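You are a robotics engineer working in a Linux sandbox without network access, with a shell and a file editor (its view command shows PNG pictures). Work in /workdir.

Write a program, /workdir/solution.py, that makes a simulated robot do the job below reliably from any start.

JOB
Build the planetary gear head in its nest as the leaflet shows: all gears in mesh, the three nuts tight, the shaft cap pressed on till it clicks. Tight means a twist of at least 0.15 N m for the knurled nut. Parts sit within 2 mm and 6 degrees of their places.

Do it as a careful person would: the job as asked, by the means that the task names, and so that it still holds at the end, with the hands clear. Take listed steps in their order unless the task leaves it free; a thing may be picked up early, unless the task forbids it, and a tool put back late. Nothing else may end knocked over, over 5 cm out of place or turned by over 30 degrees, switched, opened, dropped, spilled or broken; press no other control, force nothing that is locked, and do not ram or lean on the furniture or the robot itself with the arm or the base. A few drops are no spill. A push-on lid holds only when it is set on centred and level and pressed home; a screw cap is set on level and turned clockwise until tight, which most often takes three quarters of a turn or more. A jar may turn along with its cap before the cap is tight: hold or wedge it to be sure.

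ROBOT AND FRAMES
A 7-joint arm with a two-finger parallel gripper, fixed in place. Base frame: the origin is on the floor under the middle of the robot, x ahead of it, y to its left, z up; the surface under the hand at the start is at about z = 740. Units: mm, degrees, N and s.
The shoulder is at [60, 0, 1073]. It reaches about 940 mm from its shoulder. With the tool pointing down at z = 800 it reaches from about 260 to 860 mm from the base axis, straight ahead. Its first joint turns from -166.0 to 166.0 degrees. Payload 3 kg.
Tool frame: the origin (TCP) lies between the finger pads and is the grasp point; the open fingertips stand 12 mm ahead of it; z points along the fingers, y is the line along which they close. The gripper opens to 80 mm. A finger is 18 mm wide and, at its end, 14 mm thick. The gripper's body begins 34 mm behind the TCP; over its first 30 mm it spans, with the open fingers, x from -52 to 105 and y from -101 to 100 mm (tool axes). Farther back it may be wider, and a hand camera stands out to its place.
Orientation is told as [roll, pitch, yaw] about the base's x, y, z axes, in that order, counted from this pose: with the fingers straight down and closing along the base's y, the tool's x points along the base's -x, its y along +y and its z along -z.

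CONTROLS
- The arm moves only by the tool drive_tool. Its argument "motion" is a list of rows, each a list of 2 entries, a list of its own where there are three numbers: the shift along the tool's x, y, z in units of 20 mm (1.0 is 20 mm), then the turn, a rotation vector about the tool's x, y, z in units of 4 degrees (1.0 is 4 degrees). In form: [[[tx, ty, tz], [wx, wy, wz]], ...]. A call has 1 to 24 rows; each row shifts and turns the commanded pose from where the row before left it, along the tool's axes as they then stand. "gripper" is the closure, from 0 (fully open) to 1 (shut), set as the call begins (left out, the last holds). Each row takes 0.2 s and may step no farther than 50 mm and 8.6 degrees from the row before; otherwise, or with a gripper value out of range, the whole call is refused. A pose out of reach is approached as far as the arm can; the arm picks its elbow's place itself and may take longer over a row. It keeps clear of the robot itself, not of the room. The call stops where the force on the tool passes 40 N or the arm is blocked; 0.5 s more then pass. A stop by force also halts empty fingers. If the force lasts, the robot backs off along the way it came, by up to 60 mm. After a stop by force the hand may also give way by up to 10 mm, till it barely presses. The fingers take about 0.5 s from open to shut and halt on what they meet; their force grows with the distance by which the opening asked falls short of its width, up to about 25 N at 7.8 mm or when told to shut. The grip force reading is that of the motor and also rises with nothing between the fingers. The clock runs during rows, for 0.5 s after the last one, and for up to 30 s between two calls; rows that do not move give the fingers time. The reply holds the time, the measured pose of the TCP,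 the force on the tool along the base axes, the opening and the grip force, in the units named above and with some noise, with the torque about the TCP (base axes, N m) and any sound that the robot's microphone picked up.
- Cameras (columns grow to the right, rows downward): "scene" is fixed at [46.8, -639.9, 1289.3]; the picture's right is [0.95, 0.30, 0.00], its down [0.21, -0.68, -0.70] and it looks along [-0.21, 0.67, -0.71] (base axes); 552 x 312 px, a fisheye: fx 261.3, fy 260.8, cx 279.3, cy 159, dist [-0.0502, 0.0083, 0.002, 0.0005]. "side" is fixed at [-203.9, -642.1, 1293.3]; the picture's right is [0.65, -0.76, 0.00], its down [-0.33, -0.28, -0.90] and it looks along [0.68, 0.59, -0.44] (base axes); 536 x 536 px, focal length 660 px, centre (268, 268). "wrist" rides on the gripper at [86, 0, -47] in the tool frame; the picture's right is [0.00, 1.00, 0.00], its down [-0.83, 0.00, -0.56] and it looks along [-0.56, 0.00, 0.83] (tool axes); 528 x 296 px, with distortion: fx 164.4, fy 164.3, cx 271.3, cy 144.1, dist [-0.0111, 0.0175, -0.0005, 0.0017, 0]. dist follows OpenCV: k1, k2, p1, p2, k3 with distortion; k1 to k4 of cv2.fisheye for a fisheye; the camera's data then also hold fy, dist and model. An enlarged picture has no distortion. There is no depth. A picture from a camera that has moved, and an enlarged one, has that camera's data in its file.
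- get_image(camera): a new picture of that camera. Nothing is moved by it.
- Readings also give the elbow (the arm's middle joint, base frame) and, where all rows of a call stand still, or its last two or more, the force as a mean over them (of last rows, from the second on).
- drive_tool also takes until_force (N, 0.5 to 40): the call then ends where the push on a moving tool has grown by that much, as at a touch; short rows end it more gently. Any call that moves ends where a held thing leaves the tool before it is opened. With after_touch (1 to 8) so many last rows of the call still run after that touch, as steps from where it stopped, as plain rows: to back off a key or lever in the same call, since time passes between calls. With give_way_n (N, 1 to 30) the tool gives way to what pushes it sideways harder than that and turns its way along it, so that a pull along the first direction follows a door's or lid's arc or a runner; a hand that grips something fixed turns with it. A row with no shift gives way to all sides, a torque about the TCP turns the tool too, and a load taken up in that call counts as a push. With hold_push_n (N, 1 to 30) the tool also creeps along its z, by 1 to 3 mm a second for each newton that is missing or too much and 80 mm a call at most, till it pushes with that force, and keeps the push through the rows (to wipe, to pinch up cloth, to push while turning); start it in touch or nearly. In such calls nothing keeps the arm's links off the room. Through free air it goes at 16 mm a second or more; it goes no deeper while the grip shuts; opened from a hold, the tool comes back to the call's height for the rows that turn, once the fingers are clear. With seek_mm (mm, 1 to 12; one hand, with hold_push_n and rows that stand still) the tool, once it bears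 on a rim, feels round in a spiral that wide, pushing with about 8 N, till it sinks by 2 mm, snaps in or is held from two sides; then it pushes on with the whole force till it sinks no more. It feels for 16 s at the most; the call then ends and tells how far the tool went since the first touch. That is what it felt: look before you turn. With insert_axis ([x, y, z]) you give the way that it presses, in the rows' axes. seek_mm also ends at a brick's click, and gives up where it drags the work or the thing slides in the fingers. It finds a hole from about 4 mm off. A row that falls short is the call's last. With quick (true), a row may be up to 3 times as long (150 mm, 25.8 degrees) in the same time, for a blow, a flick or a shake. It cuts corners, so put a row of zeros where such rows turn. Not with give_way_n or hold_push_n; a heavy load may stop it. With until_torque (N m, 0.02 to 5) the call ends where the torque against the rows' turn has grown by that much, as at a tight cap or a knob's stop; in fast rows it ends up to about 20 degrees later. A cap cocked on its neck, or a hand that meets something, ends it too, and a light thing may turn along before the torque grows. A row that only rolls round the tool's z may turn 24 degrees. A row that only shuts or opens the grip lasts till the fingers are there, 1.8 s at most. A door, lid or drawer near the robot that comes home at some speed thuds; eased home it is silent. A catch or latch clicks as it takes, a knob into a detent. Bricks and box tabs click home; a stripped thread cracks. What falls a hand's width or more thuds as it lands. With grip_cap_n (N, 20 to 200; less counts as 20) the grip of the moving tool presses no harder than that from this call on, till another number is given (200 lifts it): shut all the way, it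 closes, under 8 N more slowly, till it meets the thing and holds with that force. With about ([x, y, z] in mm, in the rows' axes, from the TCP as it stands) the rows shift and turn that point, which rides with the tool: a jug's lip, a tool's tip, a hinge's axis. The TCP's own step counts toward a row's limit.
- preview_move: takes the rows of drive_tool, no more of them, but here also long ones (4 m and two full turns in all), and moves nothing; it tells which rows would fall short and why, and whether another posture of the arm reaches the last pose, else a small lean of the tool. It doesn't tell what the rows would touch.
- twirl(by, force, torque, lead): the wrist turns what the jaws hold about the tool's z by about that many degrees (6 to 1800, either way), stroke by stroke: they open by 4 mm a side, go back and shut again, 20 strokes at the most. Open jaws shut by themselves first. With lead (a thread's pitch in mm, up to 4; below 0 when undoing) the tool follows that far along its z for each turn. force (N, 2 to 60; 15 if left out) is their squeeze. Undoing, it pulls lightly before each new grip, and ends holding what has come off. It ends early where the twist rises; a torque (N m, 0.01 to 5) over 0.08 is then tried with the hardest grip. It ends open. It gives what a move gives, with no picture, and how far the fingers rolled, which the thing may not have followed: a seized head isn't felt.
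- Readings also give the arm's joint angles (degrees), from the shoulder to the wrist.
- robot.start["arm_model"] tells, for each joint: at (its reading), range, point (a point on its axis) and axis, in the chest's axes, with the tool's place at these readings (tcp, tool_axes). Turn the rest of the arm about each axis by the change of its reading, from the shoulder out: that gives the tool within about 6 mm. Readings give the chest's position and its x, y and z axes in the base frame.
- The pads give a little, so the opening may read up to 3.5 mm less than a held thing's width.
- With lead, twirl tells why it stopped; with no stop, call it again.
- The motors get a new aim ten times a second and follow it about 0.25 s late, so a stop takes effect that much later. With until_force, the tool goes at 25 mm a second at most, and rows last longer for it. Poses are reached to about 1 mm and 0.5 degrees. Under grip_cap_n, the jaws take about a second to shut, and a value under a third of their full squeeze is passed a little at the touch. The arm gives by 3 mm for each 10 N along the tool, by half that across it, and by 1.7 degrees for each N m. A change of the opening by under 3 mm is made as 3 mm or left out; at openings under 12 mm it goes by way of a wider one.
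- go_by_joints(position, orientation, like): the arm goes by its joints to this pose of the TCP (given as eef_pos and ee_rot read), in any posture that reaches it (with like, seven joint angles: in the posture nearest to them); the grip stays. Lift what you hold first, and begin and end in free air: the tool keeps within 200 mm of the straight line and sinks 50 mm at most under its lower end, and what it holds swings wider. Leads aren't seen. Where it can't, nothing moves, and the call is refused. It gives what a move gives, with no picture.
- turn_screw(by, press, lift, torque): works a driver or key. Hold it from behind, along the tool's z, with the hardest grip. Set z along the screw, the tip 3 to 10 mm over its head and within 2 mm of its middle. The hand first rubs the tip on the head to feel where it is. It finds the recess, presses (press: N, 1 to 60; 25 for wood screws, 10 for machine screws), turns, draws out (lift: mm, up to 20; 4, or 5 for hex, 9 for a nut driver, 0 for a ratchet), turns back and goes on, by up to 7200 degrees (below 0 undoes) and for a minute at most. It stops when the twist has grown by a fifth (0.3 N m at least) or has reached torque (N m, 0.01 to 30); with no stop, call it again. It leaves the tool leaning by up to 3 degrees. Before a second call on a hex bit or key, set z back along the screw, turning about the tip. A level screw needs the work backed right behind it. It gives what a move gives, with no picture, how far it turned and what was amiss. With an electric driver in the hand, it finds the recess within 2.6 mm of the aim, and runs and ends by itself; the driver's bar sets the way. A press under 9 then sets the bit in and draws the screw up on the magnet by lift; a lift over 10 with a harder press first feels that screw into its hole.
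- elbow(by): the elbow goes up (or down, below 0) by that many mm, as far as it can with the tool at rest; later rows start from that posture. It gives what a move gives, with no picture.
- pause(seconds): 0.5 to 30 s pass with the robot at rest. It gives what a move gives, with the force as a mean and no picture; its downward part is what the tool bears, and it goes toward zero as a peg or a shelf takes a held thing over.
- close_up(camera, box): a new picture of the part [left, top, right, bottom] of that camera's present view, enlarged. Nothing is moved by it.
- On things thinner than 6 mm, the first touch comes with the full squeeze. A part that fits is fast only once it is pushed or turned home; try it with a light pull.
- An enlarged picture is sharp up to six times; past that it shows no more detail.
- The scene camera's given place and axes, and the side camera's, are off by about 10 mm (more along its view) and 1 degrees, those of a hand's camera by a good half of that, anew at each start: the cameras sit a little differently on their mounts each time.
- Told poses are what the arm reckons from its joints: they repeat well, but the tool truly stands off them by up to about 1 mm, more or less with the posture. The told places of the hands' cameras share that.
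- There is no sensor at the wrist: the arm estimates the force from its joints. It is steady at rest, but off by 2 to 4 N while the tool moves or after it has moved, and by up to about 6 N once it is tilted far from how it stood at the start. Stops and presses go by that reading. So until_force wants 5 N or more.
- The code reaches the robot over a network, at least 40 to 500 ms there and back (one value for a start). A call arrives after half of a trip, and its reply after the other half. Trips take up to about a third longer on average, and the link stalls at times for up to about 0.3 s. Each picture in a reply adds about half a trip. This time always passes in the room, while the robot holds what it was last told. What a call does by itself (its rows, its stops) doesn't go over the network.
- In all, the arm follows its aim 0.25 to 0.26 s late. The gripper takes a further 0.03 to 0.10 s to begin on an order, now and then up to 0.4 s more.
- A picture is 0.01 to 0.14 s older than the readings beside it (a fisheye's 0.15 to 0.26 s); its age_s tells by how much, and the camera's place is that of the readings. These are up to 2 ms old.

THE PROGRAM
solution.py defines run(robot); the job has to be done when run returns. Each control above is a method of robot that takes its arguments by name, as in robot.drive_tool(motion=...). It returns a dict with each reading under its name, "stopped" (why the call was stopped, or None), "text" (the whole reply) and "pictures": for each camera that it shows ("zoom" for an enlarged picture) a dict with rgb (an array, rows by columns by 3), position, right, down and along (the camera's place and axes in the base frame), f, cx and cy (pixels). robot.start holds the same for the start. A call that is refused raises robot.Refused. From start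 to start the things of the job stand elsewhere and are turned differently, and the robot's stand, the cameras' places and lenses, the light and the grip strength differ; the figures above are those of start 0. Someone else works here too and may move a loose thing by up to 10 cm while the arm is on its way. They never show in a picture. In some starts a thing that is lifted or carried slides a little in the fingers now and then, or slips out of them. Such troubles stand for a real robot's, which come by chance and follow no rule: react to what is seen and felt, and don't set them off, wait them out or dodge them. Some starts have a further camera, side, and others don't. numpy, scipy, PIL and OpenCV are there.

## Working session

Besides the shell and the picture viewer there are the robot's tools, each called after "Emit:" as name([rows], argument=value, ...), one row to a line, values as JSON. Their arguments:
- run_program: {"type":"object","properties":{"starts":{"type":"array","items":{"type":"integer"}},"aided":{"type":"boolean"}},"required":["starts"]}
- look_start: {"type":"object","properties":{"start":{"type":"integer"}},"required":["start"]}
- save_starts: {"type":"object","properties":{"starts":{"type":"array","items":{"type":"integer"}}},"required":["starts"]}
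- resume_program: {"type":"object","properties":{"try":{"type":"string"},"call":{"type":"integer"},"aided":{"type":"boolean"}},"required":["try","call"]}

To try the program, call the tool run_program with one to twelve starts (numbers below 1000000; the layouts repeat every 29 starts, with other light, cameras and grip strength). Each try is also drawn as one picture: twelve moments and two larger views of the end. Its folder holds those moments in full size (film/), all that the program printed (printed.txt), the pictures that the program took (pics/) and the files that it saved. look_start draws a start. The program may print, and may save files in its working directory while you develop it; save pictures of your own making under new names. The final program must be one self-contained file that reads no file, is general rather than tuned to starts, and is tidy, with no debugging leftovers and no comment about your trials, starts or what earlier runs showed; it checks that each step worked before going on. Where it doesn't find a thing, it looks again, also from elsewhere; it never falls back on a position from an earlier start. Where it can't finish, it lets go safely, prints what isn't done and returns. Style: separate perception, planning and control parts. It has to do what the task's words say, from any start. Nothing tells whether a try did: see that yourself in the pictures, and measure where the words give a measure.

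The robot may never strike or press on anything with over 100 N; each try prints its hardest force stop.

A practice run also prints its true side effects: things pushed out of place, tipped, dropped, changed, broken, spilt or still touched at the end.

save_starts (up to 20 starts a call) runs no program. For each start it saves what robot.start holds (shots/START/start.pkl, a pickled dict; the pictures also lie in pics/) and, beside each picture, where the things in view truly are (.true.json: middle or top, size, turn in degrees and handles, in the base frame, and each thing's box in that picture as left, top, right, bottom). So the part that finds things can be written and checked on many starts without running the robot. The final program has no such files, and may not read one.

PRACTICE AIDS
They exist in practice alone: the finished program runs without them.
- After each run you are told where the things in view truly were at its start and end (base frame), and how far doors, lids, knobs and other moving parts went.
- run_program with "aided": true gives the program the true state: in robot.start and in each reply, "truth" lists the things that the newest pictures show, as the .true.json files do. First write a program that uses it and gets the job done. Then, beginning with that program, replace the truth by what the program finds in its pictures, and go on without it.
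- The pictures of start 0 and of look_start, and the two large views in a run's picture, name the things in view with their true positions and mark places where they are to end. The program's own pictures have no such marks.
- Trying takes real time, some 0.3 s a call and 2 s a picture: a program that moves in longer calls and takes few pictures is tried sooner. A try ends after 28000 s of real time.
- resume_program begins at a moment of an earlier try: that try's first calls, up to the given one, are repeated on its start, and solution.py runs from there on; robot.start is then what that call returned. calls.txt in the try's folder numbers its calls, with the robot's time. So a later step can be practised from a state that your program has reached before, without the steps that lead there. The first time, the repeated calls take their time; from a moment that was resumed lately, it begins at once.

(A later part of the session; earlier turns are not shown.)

```bash
cd /workdir; cat tools/lg.sh; cat tools/dev.py; cat exp/trace.py; cat tools/ed.py
```

```text
#!/bin/bash
# lg.sh RUN START 'from regex' nlines [all]
f=$(printf "/workdir/runs/%03d_start%s/out.txt" $1 $2)
if [ -n "$5" ]; then cat $f; else grep -v '^    \.' $f; fi | grep -v -E '^  shot' | sed -E 's/stopped in row ([0-9]+): the force on the tool changed by as much as was asked.*/TOUCH r\1/; s/ J3=-?[0-9] / /; s/ tilt 0.0//; s/\(the readings.*//' | grep -A$(( $4 - 1 )) -m1 -E "$3" | cut -c1-190
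import glob, json, pickle, os, sys, time
src=''.join(open(f).read() for f in sorted(glob.glob('/workdir/src/*.py')))
open('/tmp/_all.py','w').write(src)
exec(compile(src,'/tmp/_all.py','exec'))
np.set_printoptions(precision=2,suppress=True,linewidth=170)
def old_view(e,mount=np.zeros(6)):
    return View(e[1],pose(e[2],e[3]),e[5] if len(e)>5 else 80,mount)
def overlay(view,items,sc=1.0,blockers=(),crop=None):
    im=cv2.resize(view.rgb,None,fx=sc,fy=sc,interpolation=cv2.INTER_CUBIC)
    for shape,frame in items:
        p,t=outline(shape,frame,view,blockers)
        for q in view.project(transform(frame,p)):
            q=((q+0.5)*sc-0.5).round().astype(int)
            if 0<=q[0]<im.shape[1]-1 and 0<=q[1]<im.shape[0]-1: im[q[1]:q[1]+(2 if sc>1.4 else 1),q[0]:q[0]+(2 if sc>1.4 else 1)]=(255,0,0)
    return im
def label(im,text):
    im=np.ascontiguousarray(im); cv2.putText(im,text,(3,13),0,0.45,(0,0,0),3); cv2.putText(im,text,(3,13),0,0.45,(255,255,0),1); return im
def grid(ims,cols,out='/workdir/view/a.png'):
    H=max(i.shape[0] for i in ims); W=max(i.shape[1] for i in ims)
    o=[cv2.copyMakeBorder(i,0,H-i.shape[0],0,W-i.shape[1],0) for i in ims]
    while len(o)%cols: o.append(np.zeros_like(o[0]))
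    cv2.imwrite(out,np.vstack([np.hstack(o[i:i+cols]) for i in range(0,len(o),cols)])[...,::-1])
def describe(f): return '[%.2f %.2f %.2f] yaw %.1f tilt %.1f'%(*f[:3,3],yaw_of(f),tilt_of(f))
def load(run,s):
    state,rec=pickle.load(open('/workdir/runs/%03d_start%d/rec.pkl'%(run,s),'rb'))
    mount=state['mount'] if state else np.zeros(6)
    return state,[(tag,View(dict(rgb=rgb,**p),tool,op,mount),extra) for tag,rgb,p,tool,op,extra in rec]

SHAPES={s.name:s for s in list(globals().values()) if isinstance(s,Shape)}
class Rec: pass
def records(run,s=None,tags=None):
    d=glob.glob('/workdir/runs/%03d_start%s'%(run,'*' if s is None else s))[0]
    with open(d+'/rec.pkl','rb') as f:
        while True:
            try: tag,shot,views,extra,b=pickle.load(f)
            except EOFError: return
            if tags and tag not in tags: continue
            r=Rec(); r.tag,r.shot,r.extra,r.mat,r.dir=tag,shot,extra,b['mat'],d
            r.views=[View(dict(rgb=cv2.imdecode(np.frombuffer(v[0],np.uint8),1),**v[1]),v[2],v[3],v[4]) for v in views]; r.mount=views[0][4]
            T=lambda L:[Thing(SHAPES[n],f) for n,f in L]
            blocks=[]
            for n,o in b['blocks']:
                k=Block.__new__(Block); k.normals,k.offsets=n,o; blocks.append(k)
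            r.bench=Bench(b['table'],b['nest'],blocks,T(b['fixed']),T(b['loose']),[SHAPES[n] for n in b['wanted']])
            yield r
def cropped(view,items,pts,sc=3,blockers=()):
    im=overlay(view,items,sc,blockers); q=view.project(pts)*sc
    lo=np.maximum(q.min(0),0).astype(int); hi=q.max(0).astype(int)
    return im[lo[1]:hi[1],lo[0]:hi[0]]
import sys as _sys, functools as _ft
_G=globals(); _ctx={}; _rec=[]
def _d(x):
    if isinstance(x,Thing): return x.shape.name+' '+describe(x.frame)
    if isinstance(x,Shape): return x.name
    if isinstance(x,Step): return '%s/%d'%(x.shape.name,x.place)
    if isinstance(x,Grip): return 'grip%s lean %d gap %d'%(tuple(round(float(p),1) for p in x.place),x.lean,x.gap)
    if isinstance(x,np.ndarray) and x.shape==(4,4): return describe(x)
    if isinstance(x,(tuple,list)): return '('+', '.join(_d(y) for y in x[:4])+')' if len(x)<5 else '[%d]'%len(x)
    if isinstance(x,(float,np.floating)): return '%.2f'%x
    if isinstance(x,View): return 'view'
    if callable(x): return 'fn'
    return str(x)[:60]
def _wrap(owner,name,pre=False,post=None):
    fn=owner[name] if isinstance(owner,dict) else getattr(owner,name)
    @_ft.wraps(fn)
    def w(*a,**k):
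        args=a if isinstance(owner,dict) else a[1:]
        if pre: log('>',name,*[_d(x) for x in args])
        try: r=fn(*a,**k)
        except Trouble as e:
            if pre: log('!',name,e)
            raise
        if post: post(r,*a)
        return r
    if isinstance(owner,dict): owner[name]=w
    else: setattr(owner,name,w)
def _pack(v): return (cv2.imencode('.png',v.rgb)[1].tobytes(),dict(position=v.told[:3,3],right=v.told[:3,0],down=v.told[:3,1],along=v.told[:3,2],f=v.focal[0],fy=v.focal[1],cx=v.centre[0]+.5,cy=v.centre[1]+.5,dist=v.lens),v.tool,v.opening,_ctx['camera'].mount.copy())
def _keep(tag,views,*extra):
    b=_ctx['bench']; T=lambda L:[(t.shape.name,t.frame) for t in L]
    with open('rec.pkl','ab') as f: pickle.dump((tag,_shots[0],[_pack(v) for v in views],extra,dict(table=b.table,nest=b.nest,fixed=T(b.fixed),loose=T(b.loose),wanted=[s.name for s in b.wanted],blocks=[(k.normals,k.offsets) for k in b.blocks],mat=_ctx['scout'].mat)),f)
def _rel(f): return describe(inverse(_ctx['bench'].base)@f)
def _p_identify(r,v,mat,b,patch,exp=None):
    who=_sys._getframe(2).f_code.co_name; log('  identify',who,patch.mean(0)[:2],'->',_d(r))
    if who!='scan' or r is None or _ctx.get('late'): shot('id '+who,v,[(r.shape,r.frame)] if r else [])
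    _keep('identify',[v],patch,r and (r.shape.name,r.frame))
def _p_measure(r,t,vs,bl): log('  measure',_d(r[0]),'moved',(r[0][:3,3]-t.position),'score %.2f'%r[1]); shot('measure',vs[-1],[(t.shape,r[0])],bl); _keep('measure',vs,t.shape.name,t.frame)
def _p_held(r,sh,f,v):
    g0,g1=inverse(v.tool)@f,inverse(v.tool)@r[0]; log('  held',sh.name,g1[:3,3],'change',g1[:3,3]-g0[:3,3],rotation_vector(g1[:3,:3]@g0[:3,:3].T),'score %.2f'%r[1],'phase %.1f'%tooth_phase(v,r[0]) if sh.period==24 else ''); shot('held',v,[(sh,r[0])]); _keep('held',[v],sh.name,f)
def _p_seated(r,sh,seat,v,hi,bl): log('  seated',sh.name,describe(inverse(seat)@r[0]),'score %.2f'%r[1]); shot('seated',v,[(sh,r[0])],bl); _keep('seated',[v],sh.name,seat,hi)
def _p_pins(r,p,n,v,bl): log('  pins',n,_rel(r)); _keep('pins',[v],p,n)
def _p_cal(r,vs,n,m): log('  cal',r[0],describe(r[1]),['%.2f'%agreement(NEST,r[1],[v]) for v in vs],[(inverse(r[1])@refine(NEST,r[1],[v],[1,1,1,0,0,1]))[:3,3].round(1).tolist() for v in vs]); _keep('cal',vs,n)
def _p_refine(r,sh,f,vs,*a):
    if _sys._getframe(2).f_code.co_name=='fit_gripped':
        g0,g1=inverse(vs[0].tool)@f,inverse(vs[0].tool)@r; log('  shut',g1[:3,3],'change',g1[:3,3]-g0[:3,3],rotation_vector(g1[:3,:3]@g0[:3,:3].T),'score %.2f'%agreement(sh,r,vs),'phase %.1f'%tooth_phase(vs[0],r) if sh.period==24 else ''); shot('shut',vs[0],[(sh,r)]); _keep('shut',vs,sh.name,f)
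_wrap(_G,'identify',post=_p_identify); _wrap(_G,'measure',post=_p_measure); _wrap(_G,'fit_held',post=_p_held); _wrap(_G,'fit_seated',post=_p_seated); _wrap(_G,'fit_pins',post=_p_pins); _wrap(_G,'calibrate',post=_p_cal); _wrap(_G,'refine',post=_p_refine)
_wrap(_G,'new_patches',post=lambda r,v,*a:(log('  patches',len(r)),shot('scan',v),_keep('scan',[v])))
_wrap(_G,'find_leaflet',post=lambda r,v,m,n:log('  leaflet',r and (describe(inverse(n)@r[0]),r[1])))
_wrap(_G,'vanished',post=lambda r,*a:r and log('  vanished',_d(r)))
_wrap(Handler,'plan_grip',post=lambda r,s,t,seats:log('  plan',_d(r),r[0] and 'heading %.0f'%heading_of(r[0].tool_for(t))))
for _n in ('hover','pick','drag','set_down','work_free'): _wrap(Handler,_n,pre=True)
for _n in ('survey','touch_nest','look_closely'): _wrap(Scout,_n,pre=True)
for _n in ('insert','recover','finish'): _wrap(Builder,_n,pre=True)
_wrap(Handler,'take_off',pre=True); _wrap(Arm,'tighten',post=lambda r,*a:log('  TWIST',r))
_wrap(Builder,'press_home',pre=True,post=lambda r,*a:log('  pressed',r))
def _p_low(r,a,*x):
    if _ctx['bench'].nest is not None: log('     tips %.1f'%(a.tool[2,3]-12-_ctx['bench'].base[2,3]),'load '+_rel(a.load.at(a.tool).frame) if a.load else '')
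TORQUE=False; _wrap(Arm,'feel',post=_p_low); _wrap(Arm,'press',post=_p_low)
_inst=Builder.install
def _install(s,step):
    _ctx['late']=True; log('==== STEP',_d(step),'call',s.arm.robot.n,'real %.0f'%(time.time()-_t0))
    if STEPS.index(step)>=STOP_AT: raise Trouble('stop')
    return _inst(s,step)
Builder.install=_install
_si=Scout.__init__
def _sinit(s,arm,camera,bench): _si(s,arm,camera,bench); _ctx.update(scout=s,camera=camera,bench=bench)
Scout.__init__=_sinit
_print=print
def print(*a): log('PRINT',*a)
STOP_AT=99; _run=run; _t0=time.time()
def run(robot):
    try: _run(Spy(robot))
    except Exception: log(traceback.format_exc())
    log('END real %.0f cpu %.0f'%(time.time()-_t0,time.process_time()))
def sub(p,a,b):
    p='/workdir/src/'+p if '/' not in p else p
    s=open(p).read(); assert s.count(a)==1,(p,a[:70],s.count(a)); open(p,'w').write(s.replace(a,b))
def between(p,a,b,new):
    p='/workdir/src/'+p if '/' not in p else p
    s=open(p).read(); assert s.count(a)==1,(p,a,s.count(a)); i=s.index(a); j=s.index(b,i) if b else len(s); open(p,'w').write(s[:i]+new+s[j:])
```

```bash
cd /workdir; grep -n -E "J3|PRINT|STEP|set_down|! " runs/042_start17/out.txt | cut -c1-220 | tail -60; cat exp/harness.py | head -70
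```

```text
504:   #362 elbow n0 by=200 t606 [605.0 381.0 941.4] [20.7 -12.7 -69.4] F[-1 1 0] w80.1 g0 J3=78 J7=-209 out of reach, approached as far as the arm can: row 1
505:   #363 drive n10  t607 [606.1 380.8 945.5] [20.7 -12.6 -69.4] F[-1 1 2] w80.1 g0 J3=79 J7=-209 out of reach, approached as far as the arm can: row 1 (row 1: joint 7 at its end (1 is at the shoulder); short by 11.0 m
506:   #364 elbow n0 by=200 t608 [606.2 380.8 946.2] [20.6 -12.7 -69.4] F[0 0 1] w80.1 g0 J3=78 J7=-209 out of reach, approached as far as the arm can: row 1
507:! survey the arm did not get where it should (out of reach)
508:PRINT Trying again, as the arm did not get where it should (out of reach).
511:   #365 drive n23  t609 [606.9 380.0 951.0] [20.6 -12.7 -69.9] F[0 0 0] w80.1 g0 J3=80 J7=-209 out of reach, approached as far as the arm can: row 1 (row 1: joint 7 at its end (1 is at the shoulder); short by 11.0 mm
512:   #366 elbow n0 by=200 t610 [606.6 380.1 951.1] [20.7 -12.7 -69.9] F[-1 0 1] w80.1 g0 J3=79 J7=-209 out of reach, approached as far as the arm can: row 1
513:   #367 drive n23  t610 [606.8 380.0 954.5] [21.1 -12.9 -70.0] F[0 0 2] w80.1 g0 J3=80 J7=-209 out of reach, approached as far as the arm can: row 1 (row 1: joint 7 at its end (1 is at the shoulder); short by 11.0 mm
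514:   #368 elbow n0 by=200 t611 [606.9 379.8 954.8] [21.1 -12.9 -69.9] F[0 0 2] w80.1 g0 J3=80 J7=-209 out of reach, approached as far as the arm can: row 1
515:   #369 drive n16  t612 [607.4 374.9 960.3] [21.4 -12.4 -70.5] F[-1 0 1] w80.1 g0 J3=81 J7=-209 out of reach, approached as far as the arm can: row 3 (row 3: joint 7 at its end (1 is at the shoulder); short by 25.0 m
516:   #370 elbow n0 by=200 t613 [607.3 375.0 960.3] [21.4 -12.5 -70.5] F[-1 0 1] w80.1 g0 J3=81 J7=-209 out of reach, approached as far as the arm can: row 1
517:   #371 drive n16  t614 [608.3 370.3 960.5] [21.0 -12.3 -70.8] F[-1 0 0] w80.1 g0 J3=81 J7=-209 out of reach, approached as far as the arm can: row 3 (row 3: joint 7 at its end (1 is at the shoulder); short by 24.0 m
518:   #372 elbow n0 by=200 t615 [608.3 370.3 960.6] [21.0 -12.3 -70.8] F[-1 0 0] w80.1 g0 J3=81 J7=-209 out of reach, approached as far as the arm can: row 1
519:   #373 drive n22  t616 [608.3 370.3 960.6] [21.0 -12.3 -70.8] F[-1 0 0] w80.1 g0 J3=81 J7=-209 out of reach, approached as far as the arm can: row 3 (row 3: joint 7 at its end (1 is at the shoulder); short by 21.0 m
520:   #374 elbow n0 by=200 t617 [608.3 370.3 960.6] [21.0 -12.3 -70.8] F[-1 0 0] w80.1 g0 J3=81 J7=-209 out of reach, approached as far as the arm can: row 1
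521:   #375 drive n22  t618 [608.3 370.3 960.6] [21.0 -12.3 -70.8] F[-1 0 0] w80.1 g0 J3=81 J7=-209 out of reach, approached as far as the arm can: row 3 (row 3: joint 7 at its end (1 is at the shoulder); short by 21.0 m
522:   #376 elbow n0 by=200 t619 [608.3 370.3 960.6] [21.0 -12.3 -70.8] F[-1 0 0] w80.1 g0 J3=81 J7=-209 out of reach, approached as far as the arm can: row 1
523:   #377 drive n24  t621 [608.3 370.3 960.6] [21.0 -12.3 -70.8] F[-1 0 0] w80.1 g0 J3=81 J7=-209 out of reach, approached as far as the arm can: row 3 (row 3: joint 7 at its end (1 is at the shoulder); short by 11.0 m
524:   #378 elbow n0 by=200 t621 [608.3 370.3 960.6] [21.0 -12.3 -70.8] F[-1 0 0] w80.1 g0 J3=81 J7=-209 out of reach, approached as far as the arm can: row 1
525:   #379 drive n24  t623 [608.3 370.3 960.6] [21.0 -12.3 -70.8] F[-1 0 0] w80.1 g0 J3=81 J7=-209 out of reach, approached as far as the arm can: row 3 (row 3: joint 7 at its end (1 is at the shoulder); short by 11.0 m
526:   #380 elbow n0 by=200 t624 [608.3 370.3 960.6] [21.0 -12.3 -70.8] F[-1 0 0] w80.1 g0 J3=81 J7=-209 out of reach, approached as far as the arm can: row 1
528:   #381 drive n20  t624 [607.7 370.0 965.1] [21.0 -12.3 -70.8] F[-1 0 2] w80.1 g0 J3=83 J7=-209 out of reach, approached as far as the arm can: row 1 (row 1: joint 7 at its end (1 is at the shoulder); short by 10.0 m
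529:   #382 elbow n0 by=200 t625 [607.9 369.8 965.2] [21.1 -12.3 -70.8] F[-1 0 2] w80.1 g0 J3=82 J7=-209 out of reach, approached as far as the arm can: row 1
530:   #383 drive n19  t626 [608.6 368.6 970.5] [21.3 -11.8 -71.4] F[-2 1 1] w80.1 g0 J3=83 J7=-209 out of reach, approached as far as the arm can: row 1 (row 1: joint 7 at its end (1 is at the shoulder); short by 11.0 m
531:   #384 elbow n0 by=200 t627 [608.6 368.7 970.3] [21.3 -11.8 -71.4] F[-2 1 1] w80.1 g0 J3=83 J7=-209 out of reach, approached as far as the arm can: row 1
532:   #385 drive n8  t628 [608.6 368.6 970.3] [21.3 -11.8 -71.4] F[-2 1 1] w80.1 g0 J3=83 J7=-209 out of reach, approached as far as the arm can: row 3 (row 3: joint 7 at its end (1 is at the shoulder); short by 3.0 mm 
533:   #386 elbow n0 by=200 t629 [608.6 368.7 970.3] [21.3 -11.8 -71.4] F[-2 1 1] w80.1 g0 J3=83 J7=-209 out of reach, approached as far as the arm can: row 1
534:   #387 drive n8  t630 [608.6 368.6 970.3] [21.3 -11.8 -71.4] F[-2 1 1] w80.1 g0 J3=83 J7=-209 out of reach, approached as far as the arm can: row 3 (row 3: joint 7 at its end (1 is at the shoulder); short by 3.0 mm 
535:   #388 elbow n0 by=200 t631 [608.6 368.6 970.3] [21.3 -11.8 -71.4] F[-2 1 1] w80.1 g0 J3=83 J7=-209 out of reach, approached as far as the arm can: row 1
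536:   #389 drive n24  t632 [608.6 368.6 970.3] [21.3 -11.8 -71.4] F[-2 1 1] w80.1 g0 J3=83 J7=-209 out of reach, approached as far as the arm can: row 3 (row 3: joint 7 at its end (1 is at the shoulder); short by 0.0 mm
537:   #390 elbow n0 by=200 t633 [608.6 368.6 970.3] [21.3 -11.8 -71.4] F[-2 1 1] w80.1 g0 J3=83 J7=-209 out of reach, approached as far as the arm can: row 1
538:   #391 drive n24  t634 [608.6 368.6 970.3] [21.3 -11.8 -71.4] F[-2 1 1] w80.1 g0 J3=83 J7=-209 out of reach, approached as far as the arm can: row 3 (row 3: joint 7 at its end (1 is at the shoulder); short by 0.0 mm
539:   #392 elbow n0 by=200 t635 [608.6 368.6 970.3] [21.3 -11.8 -71.4] F[-2 1 1] w80.1 g0 J3=83 J7=-209 out of reach, approached as far as the arm can: row 1
540:   #393 drive n24  t636 [608.6 368.7 970.3] [21.3 -11.8 -71.4] F[-2 1 1] w80.1 g0 J3=83 J7=-209 out of reach, approached as far as the arm can: row 3 (row 3: joint 7 at its end (1 is at the shoulder); short by 1.0 mm
541:   #394 elbow n0 by=200 t637 [608.6 368.7 970.3] [21.3 -11.8 -71.4] F[-2 1 1] w80.1 g0 J3=83 J7=-209 out of reach, approached as far as the arm can: row 1
542:   #395 drive n24  t638 [608.6 368.7 970.3] [21.3 -11.8 -71.4] F[-2 1 1] w80.1 g0 J3=83 J7=-209 out of reach, approached as far as the arm can: row 3 (row 3: joint 7 at its end (1 is at the shoulder); short by 1.0 mm
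543:   #396 elbow n0 by=200 t639 [608.6 368.7 970.3] [21.3 -11.8 -71.4] F[-1 1 1] w80.1 g0 J3=83 J7=-209 out of reach, approached as far as the arm can: row 1
545:   #397 drive n9  t640 [608.6 368.6 974.6] [21.7 -12.1 -71.5] F[-1 -2 1] w80.1 g0 J3=85 J7=-209 out of reach, approached as far as the arm can: row 1 (row 1: joint 7 at its end (1 is at the shoulder); short by 4.0 mm
546:   #398 elbow n0 by=200 t641 [608.5 368.8 974.5] [21.7 -12.1 -71.5] F[-1 0 1] w80.1 g0 J3=84 J7=-209 out of reach, approached as far as the arm can: row 1
547:   #399 drive n8  t642 [609.6 368.6 977.9] [21.7 -12.0 -71.4] F[-2 -1 2] w80.1 g0 J3=84 J7=-209 out of reach, approached as far as the arm can: row 1 (row 1: joint 7 at its end (1 is at the shoulder); short by 9.0 mm
548:   #400 elbow n0 by=200 t643 [608.9 368.2 978.2] [21.7 -12.0 -71.5] F[-1 0 1] w80.1 g0 J3=84 J7=-209 out of reach, approached as far as the arm can: row 1
549:! survey the arm did not get where it should (out of reach)
550:PRINT Trying again, as the arm did not get where it should (out of reach).
551:PRINT Stopped: the steel planet gear did not go in. Not built in: steel planet gear, stage carrier, short ring gear, nylon planet gear, nylon planet gear, nylon planet gear, input pinion, input flange, knurled nut, k
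552:   #401 drive n23  t643 [609.7 367.0 982.0] [21.7 -12.0 -72.0] F[-1 -1 0] w80.1 g0 J3=85 J7=-209 out of reach, approached as far as the arm can: row 1 (row 1: joint 7 at its end (1 is at the shoulder); short by 10.0 
553:   #402 elbow n0 by=200 t644 [609.7 367.3 982.1] [21.7 -12.0 -72.0] F[-1 0 0] w80.1 g0 J3=84 J7=-209 out of reach, approached as far as the arm can: row 1
554:   #403 drive n23  t645 [609.4 367.6 985.6] [21.7 -12.0 -71.9] F[-1 0 0] w80.1 g0 J3=86 J7=-209 out of reach, approached as far as the arm can: row 1 (row 1: joint 7 at its end (1 is at the shoulder); short by 10.0 m
555:   #404 elbow n0 by=200 t646 [609.5 367.5 985.6] [21.7 -12.1 -72.0] F[0 1 1] w80.1 g0 J3=85 J7=-209 out of reach, approached as far as the arm can: row 1
556:   #405 drive n22  t647 [609.5 367.5 988.8] [21.7 -12.0 -71.9] F[0 0 1] w80.1 g0 J3=86 J7=-209 out of reach, approached as far as the arm can: row 1 (row 1: joint 7 at its end (1 is at the shoulder); short by 13.0 mm
557:   #406 elbow n0 by=200 t648 [609.6 367.6 988.9] [21.7 -12.0 -72.0] F[1 1 1] w80.1 g0 J3=86 J7=-209 out of reach, approached as far as the arm can: row 1
558:   #407 drive n22  t648 [610.4 366.6 993.1] [21.9 -11.6 -72.5] F[1 0 2] w80.1 g0 J3=86 J7=-209 out of reach, approached as far as the arm can: row 1 (row 1: joint 7 at its end (1 is at the shoulder); short by 11.0 mm
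559:   #408 elbow n0 by=200 t649 [610.4 366.4 992.8] [21.9 -11.6 -72.5] F[0 -1 2] w80.1 g0 J3=85 J7=-209 out of reach, approached as far as the arm can: row 1
560:   #409 drive n22  t650 [610.2 366.5 996.3] [21.9 -11.6 -72.5] F[0 -1 0] w80.1 g0 J3=87 J7=-209 out of reach, approached as far as the arm can: row 1 (row 1: joint 7 at its end (1 is at the shoulder); short by 11.0 m
561:   #410 elbow n0 by=200 t651 [610.6 366.3 996.8] [21.9 -11.6 -72.5] F[0 0 0] w80.1 g0 J3=86 J7=-209 out of reach, approached as far as the arm can: row 1
562:   #411 drive n22  t652 [610.4 365.3 1000.7] [22.3 -11.8 -72.9] F[0 0 0] w80.1 g0 J3=87 J7=-209 out of reach, approached as far as the arm can: row 1 (row 1: joint 7 at its end (1 is at the shoulder); short by 10.0 m
563:   #412 elbow n0 by=200 t652 [610.4 365.4 1000.7] [22.3 -11.8 -72.9] F[0 -1 -2] w80.1 g0 J3=87 J7=-209 out of reach, approached as far as the arm can: row 1
564:   #413 drive n21  t653 [611.3 364.6 1004.8] [22.3 -11.7 -72.9] F[0 -1 0] w80.1 g0 J3=88 J7=-209 out of reach, approached as far as the arm can: row 1 (row 1: joint 7 at its end (1 is at the shoulder); short by 11.0 
565:   #414 elbow n0 by=200 t654 [611.5 364.2 1005.6] [22.3 -11.8 -72.9] F[1 -1 0] w80.1 g0 J3=87 J7=-209 out of reach, approached as far as the arm can: row 1
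566:   #415 drive n21  t655 [611.5 364.4 1008.7] [22.3 -11.7 -73.4] F[0 0 1] w80.1 g0 J3=89 J7=-209 out of reach, approached as far as the arm can: row 1 (row 1: joint 7 at its end (1 is at the shoulder); short by 11.0 m
567:   #416 elbow n0 by=200 t656 [611.4 364.4 1009.1] [22.3 -11.7 -73.4] F[0 -1 1] w80.1 g0 J3=88 J7=-209 out of reach, approached as far as the arm can: row 1
import pickle, base64, zlib, time, traceback, json
np.set_printoptions(precision=2,suppress=True,linewidth=200)
STATE=None; CALL0=0; TORQUE=False
_out=None
def log(*a):
    global _out
    if _out is None: _out=open('out.txt','w')
    _out.write(' '.join(str(x) for x in a)+'\n'); _out.flush()
def describe(f): return '[%.2f %.2f %.2f] yaw %.1f tilt %.1f'%(*f[:3,3],yaw_of(f),tilt_of(f))
class Spy:
    def __init__(s,robot): s._r=robot; s.n=CALL0; s.start=robot.start; s.Refused=robot.Refused
    def __getattr__(s,name):
        fn=getattr(s._r,name)
        def call(**kw):
            r=fn(**kw); s.n+=1; s.last=r
            if 'eef_pos' in r:
                k={a:b for a,b in kw.items() if a!='motion'}
                extra=[l for l in r['text'].split('\n') if l.split(':')[0] not in ('t','eef_pos','ee_rot','force','mean force','wrist_torque','grip_width','grip_force','joint angles','elbow','chest position','chest axes','stops so far') and not l.startswith('joints allow')]
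                extra=[l.replace('the force on the tool changed by as much as was asked; the call ended there','TOUCH')[:230] for l in extra]
                log(('   #' if k or extra else '    .')+('%d %s n%d %s t%.0f %s %s F%s w%.1f g%.0f J3=%.0f J7=%.0f '%(s.n,name[:5],len(kw.get('motion',[])),' '.join('%s=%.3g'%(a[:5],b) if np.isscalar(b) else a for a,b in k.items()),r['t'],r['eef_pos'],r['ee_rot'],[round(x) for x in r.get('mean force',r['force'])],r['grip_width'],r['grip_force'],r['joint angles'][2],r['joint angles'][6])).replace(',','')+('Tz=%.2f '%r['wrist_torque'][2] if TORQUE else '')+' | '.join(extra))
            return r
        return call
def overlay(view,items,sc=1.0,blockers=()):
    im=cv2.resize(view.rgb,None,fx=sc,fy=sc,interpolation=cv2.INTER_CUBIC)
    for shape,frame in items:
        p,t=outline(shape,frame,view,blockers)
        for q in (view.project(transform(frame,p)) if len(p) else []):
            q=((q+0.5)*sc-0.5).round().astype(int)
            if 0<=q[0]<im.shape[1]-1 and 0<=q[1]<im.shape[0]-1: im[q[1]:q[1]+1,q[0]:q[0]+2]=(255,0,0)
    return im
_shots=[0]
def shot(name,view,items=(),blockers=()):
    im=overlay(view,items,1.0,blockers); _shots[0]+=1; text='%d %s'%(_shots[0],name)
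    cv2.putText(im,text,(3,13),0,0.45,(0,0,0),3); cv2.putText(im,text,(3,13),0,0.45,(255,255,0),1)
    cv2.imwrite('s%03d.jpg'%_shots[0],im[...,::-1],[1,93]); log('  shot',text)
```

```bash
cd /workdir; sed -n 478,504p runs/042_start17/out.txt | cut -c1-260
```

```text
   #338 elbow n0 by=200 t584 [604.9 382.5 921.6] [20.3 -12.8 -68.4] F[-3 0 1] w80.1 g0 J3=75 J7=-209 out of reach, approached as far as the arm can: row 1
   #339 drive n24  t584 [604.6 382.7 924.9] [20.2 -12.8 -68.9] F[-1 0 0] w80.1 g0 J3=77 J7=-209 out of reach, approached as far as the arm can: row 1 (row 1: joint 7 at its end (1 is at the shoulder); short by 9.0 mm and 0.0 degrees)
   #340 elbow n0 by=200 t585 [604.6 382.7 924.8] [20.2 -12.8 -68.9] F[-1 0 0] w80.1 g0 J3=76 J7=-209 out of reach, approached as far as the arm can: row 1
   #341 drive n24  t586 [604.3 382.8 928.4] [20.2 -12.8 -68.9] F[-1 1 0] w80.1 g0 J3=77 J7=-209 out of reach, approached as far as the arm can: row 1 (row 1: joint 7 at its end (1 is at the shoulder); short by 9.0 mm and 0.0 degrees)
   #342 elbow n0 by=200 t587 [604.6 382.3 927.6] [20.2 -12.8 -68.9] F[-1 0 2] w80.1 g0 J3=76 J7=-209 out of reach, approached as far as the arm can: row 1
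   #343 drive n24  t588 [604.5 382.7 930.4] [20.1 -12.8 -68.8] F[-1 -1 2] w80.1 g0 J3=78 J7=-209 out of reach, approached as far as the arm can: row 1 (row 1: joint 7 at its end (1 is at the shoulder); short by 8.0 mm and 0.0 degrees)
   #344 elbow n0 by=200 t589 [604.7 382.5 930.3] [20.2 -12.8 -68.9] F[0 0 1] w80.1 g0 J3=77 J7=-209 out of reach, approached as far as the arm can: row 1
> find_stray steel planet gear [602.8 384.4 899.7]
   #345 drive n21  t590 [604.7 381.9 933.3] [20.1 -12.8 -68.9] F[-1 0 1] w80.1 g0 J3=78 J7=-209 out of reach, approached as far as the arm can: row 1 (row 1: joint 7 at its end (1 is at the shoulder); short by 13.0 mm and 0.0 degrees)
   #346 elbow n0 by=200 t590 [604.7 381.8 933.5] [20.2 -12.8 -68.9] F[-1 0 1] w80.1 g0 J3=77 J7=-209 out of reach, approached as far as the arm can: row 1
   #347 drive n21  t591 [604.4 382.1 936.4] [20.1 -12.8 -68.9] F[-2 -1 1] w80.1 g0 J3=79 J7=-209 out of reach, approached as far as the arm can: row 1 (row 1: joint 7 at its end (1 is at the shoulder); short by 13.0 mm and 0.0 degrees)
   #348 elbow n0 by=200 t592 [604.5 382.0 936.4] [20.2 -12.8 -68.9] F[-1 0 -1] w80.1 g0 J3=78 J7=-209 out of reach, approached as far as the arm can: row 1
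   #349 drive n8  t593 [604.5 382.1 936.4] [20.2 -12.8 -68.9] F[-1 0 -1] w80.1 g0 J3=78 J7=-209 out of reach, approached as far as the arm can: row 3 (row 3: joint 7 at its end (1 is at the shoulder); short by 2.0 mm and 7.0 degrees)
   #350 elbow n0 by=200 t594 [604.5 382.0 936.4] [20.2 -12.8 -68.9] F[-1 0 -1] w80.1 g0 J3=78 J7=-209 out of reach, approached as far as the arm can: row 1
   #351 drive n8  t595 [604.5 382.0 936.4] [20.2 -12.8 -68.9] F[-1 0 -1] w80.1 g0 J3=78 J7=-209 out of reach, approached as far as the arm can: row 3 (row 3: joint 7 at its end (1 is at the shoulder); short by 2.0 mm and 7.0 degrees)
   #352 elbow n0 by=200 t596 [604.5 382.1 936.4] [20.2 -12.8 -68.9] F[-1 0 -1] w80.1 g0 J3=78 J7=-209 out of reach, approached as far as the arm can: row 1
   #353 drive n24  t597 [604.5 382.0 936.4] [20.2 -12.8 -68.9] F[-1 0 -1] w80.1 g0 J3=78 J7=-209 out of reach, approached as far as the arm can: row 3 (row 3: joint 7 at its end (1 is at the shoulder); short by 0.0 mm and 7.0 degrees)
   #354 elbow n0 by=200 t598 [604.5 382.0 936.4] [20.2 -12.8 -68.9] F[-1 0 -1] w80.1 g0 J3=78 J7=-209 out of reach, approached as far as the arm can: row 1
   #355 drive n24  t599 [604.5 382.0 936.4] [20.2 -12.8 -68.9] F[-1 0 -1] w80.1 g0 J3=78 J7=-209 out of reach, approached as far as the arm can: row 3 (row 3: joint 7 at its end (1 is at the shoulder); short by 0.0 mm and 7.0 degrees)
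   #356 elbow n0 by=200 t600 [604.5 382.1 936.4] [20.2 -12.8 -68.9] F[-1 0 -1] w80.1 g0 J3=78 J7=-209 out of reach, approached as far as the arm can: row 1
   #357 drive n24  t601 [604.5 382.1 936.4] [20.2 -12.8 -68.9] F[-1 0 -1] w80.1 g0 J3=78 J7=-209 out of reach, approached as far as the arm can: row 3 (row 3: joint 7 at its end (1 is at the shoulder); short by 0.0 mm and 7.0 degrees)
   #358 elbow n0 by=200 t602 [604.5 382.0 936.4] [20.2 -12.8 -68.9] F[-1 0 -1] w80.1 g0 J3=78 J7=-209 out of reach, approached as far as the arm can: row 1
   #359 drive n24  t603 [604.5 382.0 936.4] [20.2 -12.8 -68.9] F[-1 0 -1] w80.1 g0 J3=78 J7=-209 out of reach, approached as far as the arm can: row 3 (row 3: joint 7 at its end (1 is at the shoulder); short by 0.0 mm and 7.0 degrees)
   #360 elbow n0 by=200 t604 [604.5 382.1 936.4] [20.2 -12.8 -68.9] F[-1 0 -1] w80.1 g0 J3=78 J7=-209 out of reach, approached as far as the arm can: row 1
> survey fn
   #361 drive n11  t605 [605.1 380.8 941.5] [20.7 -12.7 -69.4] F[-1 1 0] w80.1 g0 J3=78 J7=-209 out of reach, approached as far as the arm can: row 1 (row 1: joint 7 at its end (1 is at the shoulder); short by 8.0 mm and 0.0 degrees)
   #362 elbow n0 by=200 t606 [605.0 381.0 941.4] [20.7 -12.7 -69.4] F[-1 1 0] w80.1 g0 J3=78 J7=-209 out of reach, approached as far as the arm can: row 1
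```

```bash
cd /workdir; n=$(grep -n -m1 "joint 7 at its end" runs/042_start17/out.txt | cut -d: -f1); sed -n "$((n-32)),$((n+6))p" runs/042_start17/out.txt | cut -c1-200; grep -n "split_pose" src/*.py tools/*.py | cut -c1-150
```

```text
> look_closely steel planet gear [816.41 443.05 740.40] yaw -0.0 tilt 0.0 -162.00
    .261 drive n19  t498 [759.5 425.1 881.9] [-0.1 19.9 -162.0] F[0 1 0] w34.3 g0 J3=18 J7=-151 
    .262 drive n8  t500 [760.1 425.0 817.9] [-0.2 20.0 -162.3] F[-1 -1 0] w34.3 g0 J3=16 J7=-150 
  identify look_closely [816.11 443.05] -> steel planet gear [816.39 442.75 740.40] yaw -0.0 tilt 0.0
  shot 41 id look_closely
  plan (grip(198.0, 0.0) lean -42 gap 10, False) heading -160
> hover steel planet gear [816.39 442.75 740.40] yaw 2.3 tilt 0.0 view grip(198.0, 0.0) lean -42 gap 10
    .264 drive n5  t502 [813.1 441.2 822.9] [-0.2 42.0 -160.2] F[0 2 3] w34.3 g0 J3=4 J7=-138 
    .265 drive n6  t504 [812.0 441.7 775.0] [-0.1 42.2 -160.1] F[-1 1 2] w34.3 g0 J3=3 J7=-138 
  measure [816.57 442.54 741.52] yaw 2.3 tilt 0.0 moved [ 0.18 -0.21  1.12] score 0.55
  shot 42 measure
> pick steel planet gear [816.57 442.54 741.52] yaw 2.3 tilt 0.0 grip(198.0, 0.0) lean -42 gap 10
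    .267 drive n2  t505 [813.2 441.4 774.2] [-0.1 42.2 -160.1] F[-2 0 3] w34.3 g0 J3=3 J7=-138 
   #268 drive n4 until=8 t507 [812.7 441.4 758.5] [-0.1 42.2 -160.1] F[-1 0 2] w34.3 g0 J3=3 J7=-139 
     tips -27.9 
   #269 drive n1 gripp=1 t508 [812.5 441.4 758.4] [-0.1 42.2 -160.1] F[-1 0 2] w23.4 g42 J3=3 J7=-139 
  shut [-8.12  0.09 15.42] change [0.1  0.08 0.09] [-0. -0. -0.] score 0.91 phase -0.1
  shot 43 shut
    .271 drive n4  t509 [812.7 441.4 773.1] [-0.1 42.2 -160.1] F[-1 0 1] w23.4 g41 J3=3 J7=-138 
> set_down
    .272 drive n14  t512 [585.6 352.4 823.0] [-0.2 42.1 168.1] F[0 0 1] w23.4 g40 J3=-50 J7=-77 
   #273 elbow n0 by=200 t514 [586.3 352.1 823.2] [-0.2 42.1 168.1] F[0 0 1] w23.4 g41 J3=-9 J7=-52 out of reach, approached as far as the arm can: row 1
    .274 drive n6  t516 [584.8 351.1 775.0] [-0.2 42.1 168.6] F[-1 1 2] w23.4 g41 J3=-10 J7=-45 
  held steel planet gear [-8.42 -0.21 15.  ] change [-0.3  -0.3  -0.42] [-0.   -0.05 -0.  ] score 0.77 phase 1.6
  shot 44 held
    .276 drive n4  t518 [584.9 351.2 765.4] [-0.2 42.1 168.6] F[0 0 1] w23.4 g41 J3=-10 J7=-44 
   #277 drive n10 until=6 t520 [585.8 351.7 758.4] [-0.2 42.6 168.6] F[-2 0 2] w23.4 g41 J3=-10 J7=-43 stopped in row 9: the force on the tool changed by as much as was asked; the commanded pose now l
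     tips -28.0 load [129.77 300.68 -32.74] yaw -29.1 tilt 0.4
   #278 drive n1 gripp=0.575 t521 [585.8 351.7 758.4] [-0.2 42.6 168.6] F[-2 1 2] w34.3 g0 J3=-10 J7=-43 
    .279 drive n7  t523 [585.2 350.9 809.2] [-0.2 42.5 168.6] F[0 1 3] w34.3 g0 J3=-10 J7=-50 
  plan (grip(102.0, 0.0) lean 0 gap 10, True) heading 73
> look_closely steel planet gear [589.69 351.17 740.40] yaw -29.0 tilt 0.0 73.04
   #280 drive n24  t529 [600.2 387.7 843.3] [17.9 -13.1 -66.0] F[1 0 0] w34.3 g0 J3=52 J7=-209 out of reach, approached as far as the arm can: row 22 (row 22: joint 7 at its end (1 is at the shoulder)
   #281 elbow n0 by=200 t530 [599.2 387.8 843.4] [17.9 -13.1 -66.0] F[0 0 1] w34.3 g0 J3=52 J7=-209 out of reach, approached as far as the arm can: row 1
   #282 drive n21  t531 [599.6 388.2 843.1] [17.6 -13.5 -65.4] F[-1 -1 1] w34.3 g0 J3=61 J7=-209 out of reach, approached as far as the arm can: row 3 (row 3: joint 7 at its end (1 is at the shoulder)
   #283 elbow n0 by=200 t532 [599.7 388.1 843.7] [17.6 -13.5 -65.5] F[0 0 1] w34.3 g0 J3=61 J7=-209 out of reach, approached as far as the arm can: row 1
! look_closely the arm did not get where it should (out of reach)
PRINT Trying again, as the arm did not get where it should (out of reach).
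> recover steel planet gear/2 the arm did not get where it should (out of reach)
src/40_plan.py:59:def split_pose(tool):
src/40_plan.py:135:        heading, tilt = split_pose(tool)
src/40_plan.py:227:                effort = (abs(split_pose(tool)[0] - split_pose(start)[0]) / 2000
src/45_grasp.py:251:                options.append((max(costs) + abs(split_pose(tool)[0] - split_pose(start)[0]) / 90, tool))
```

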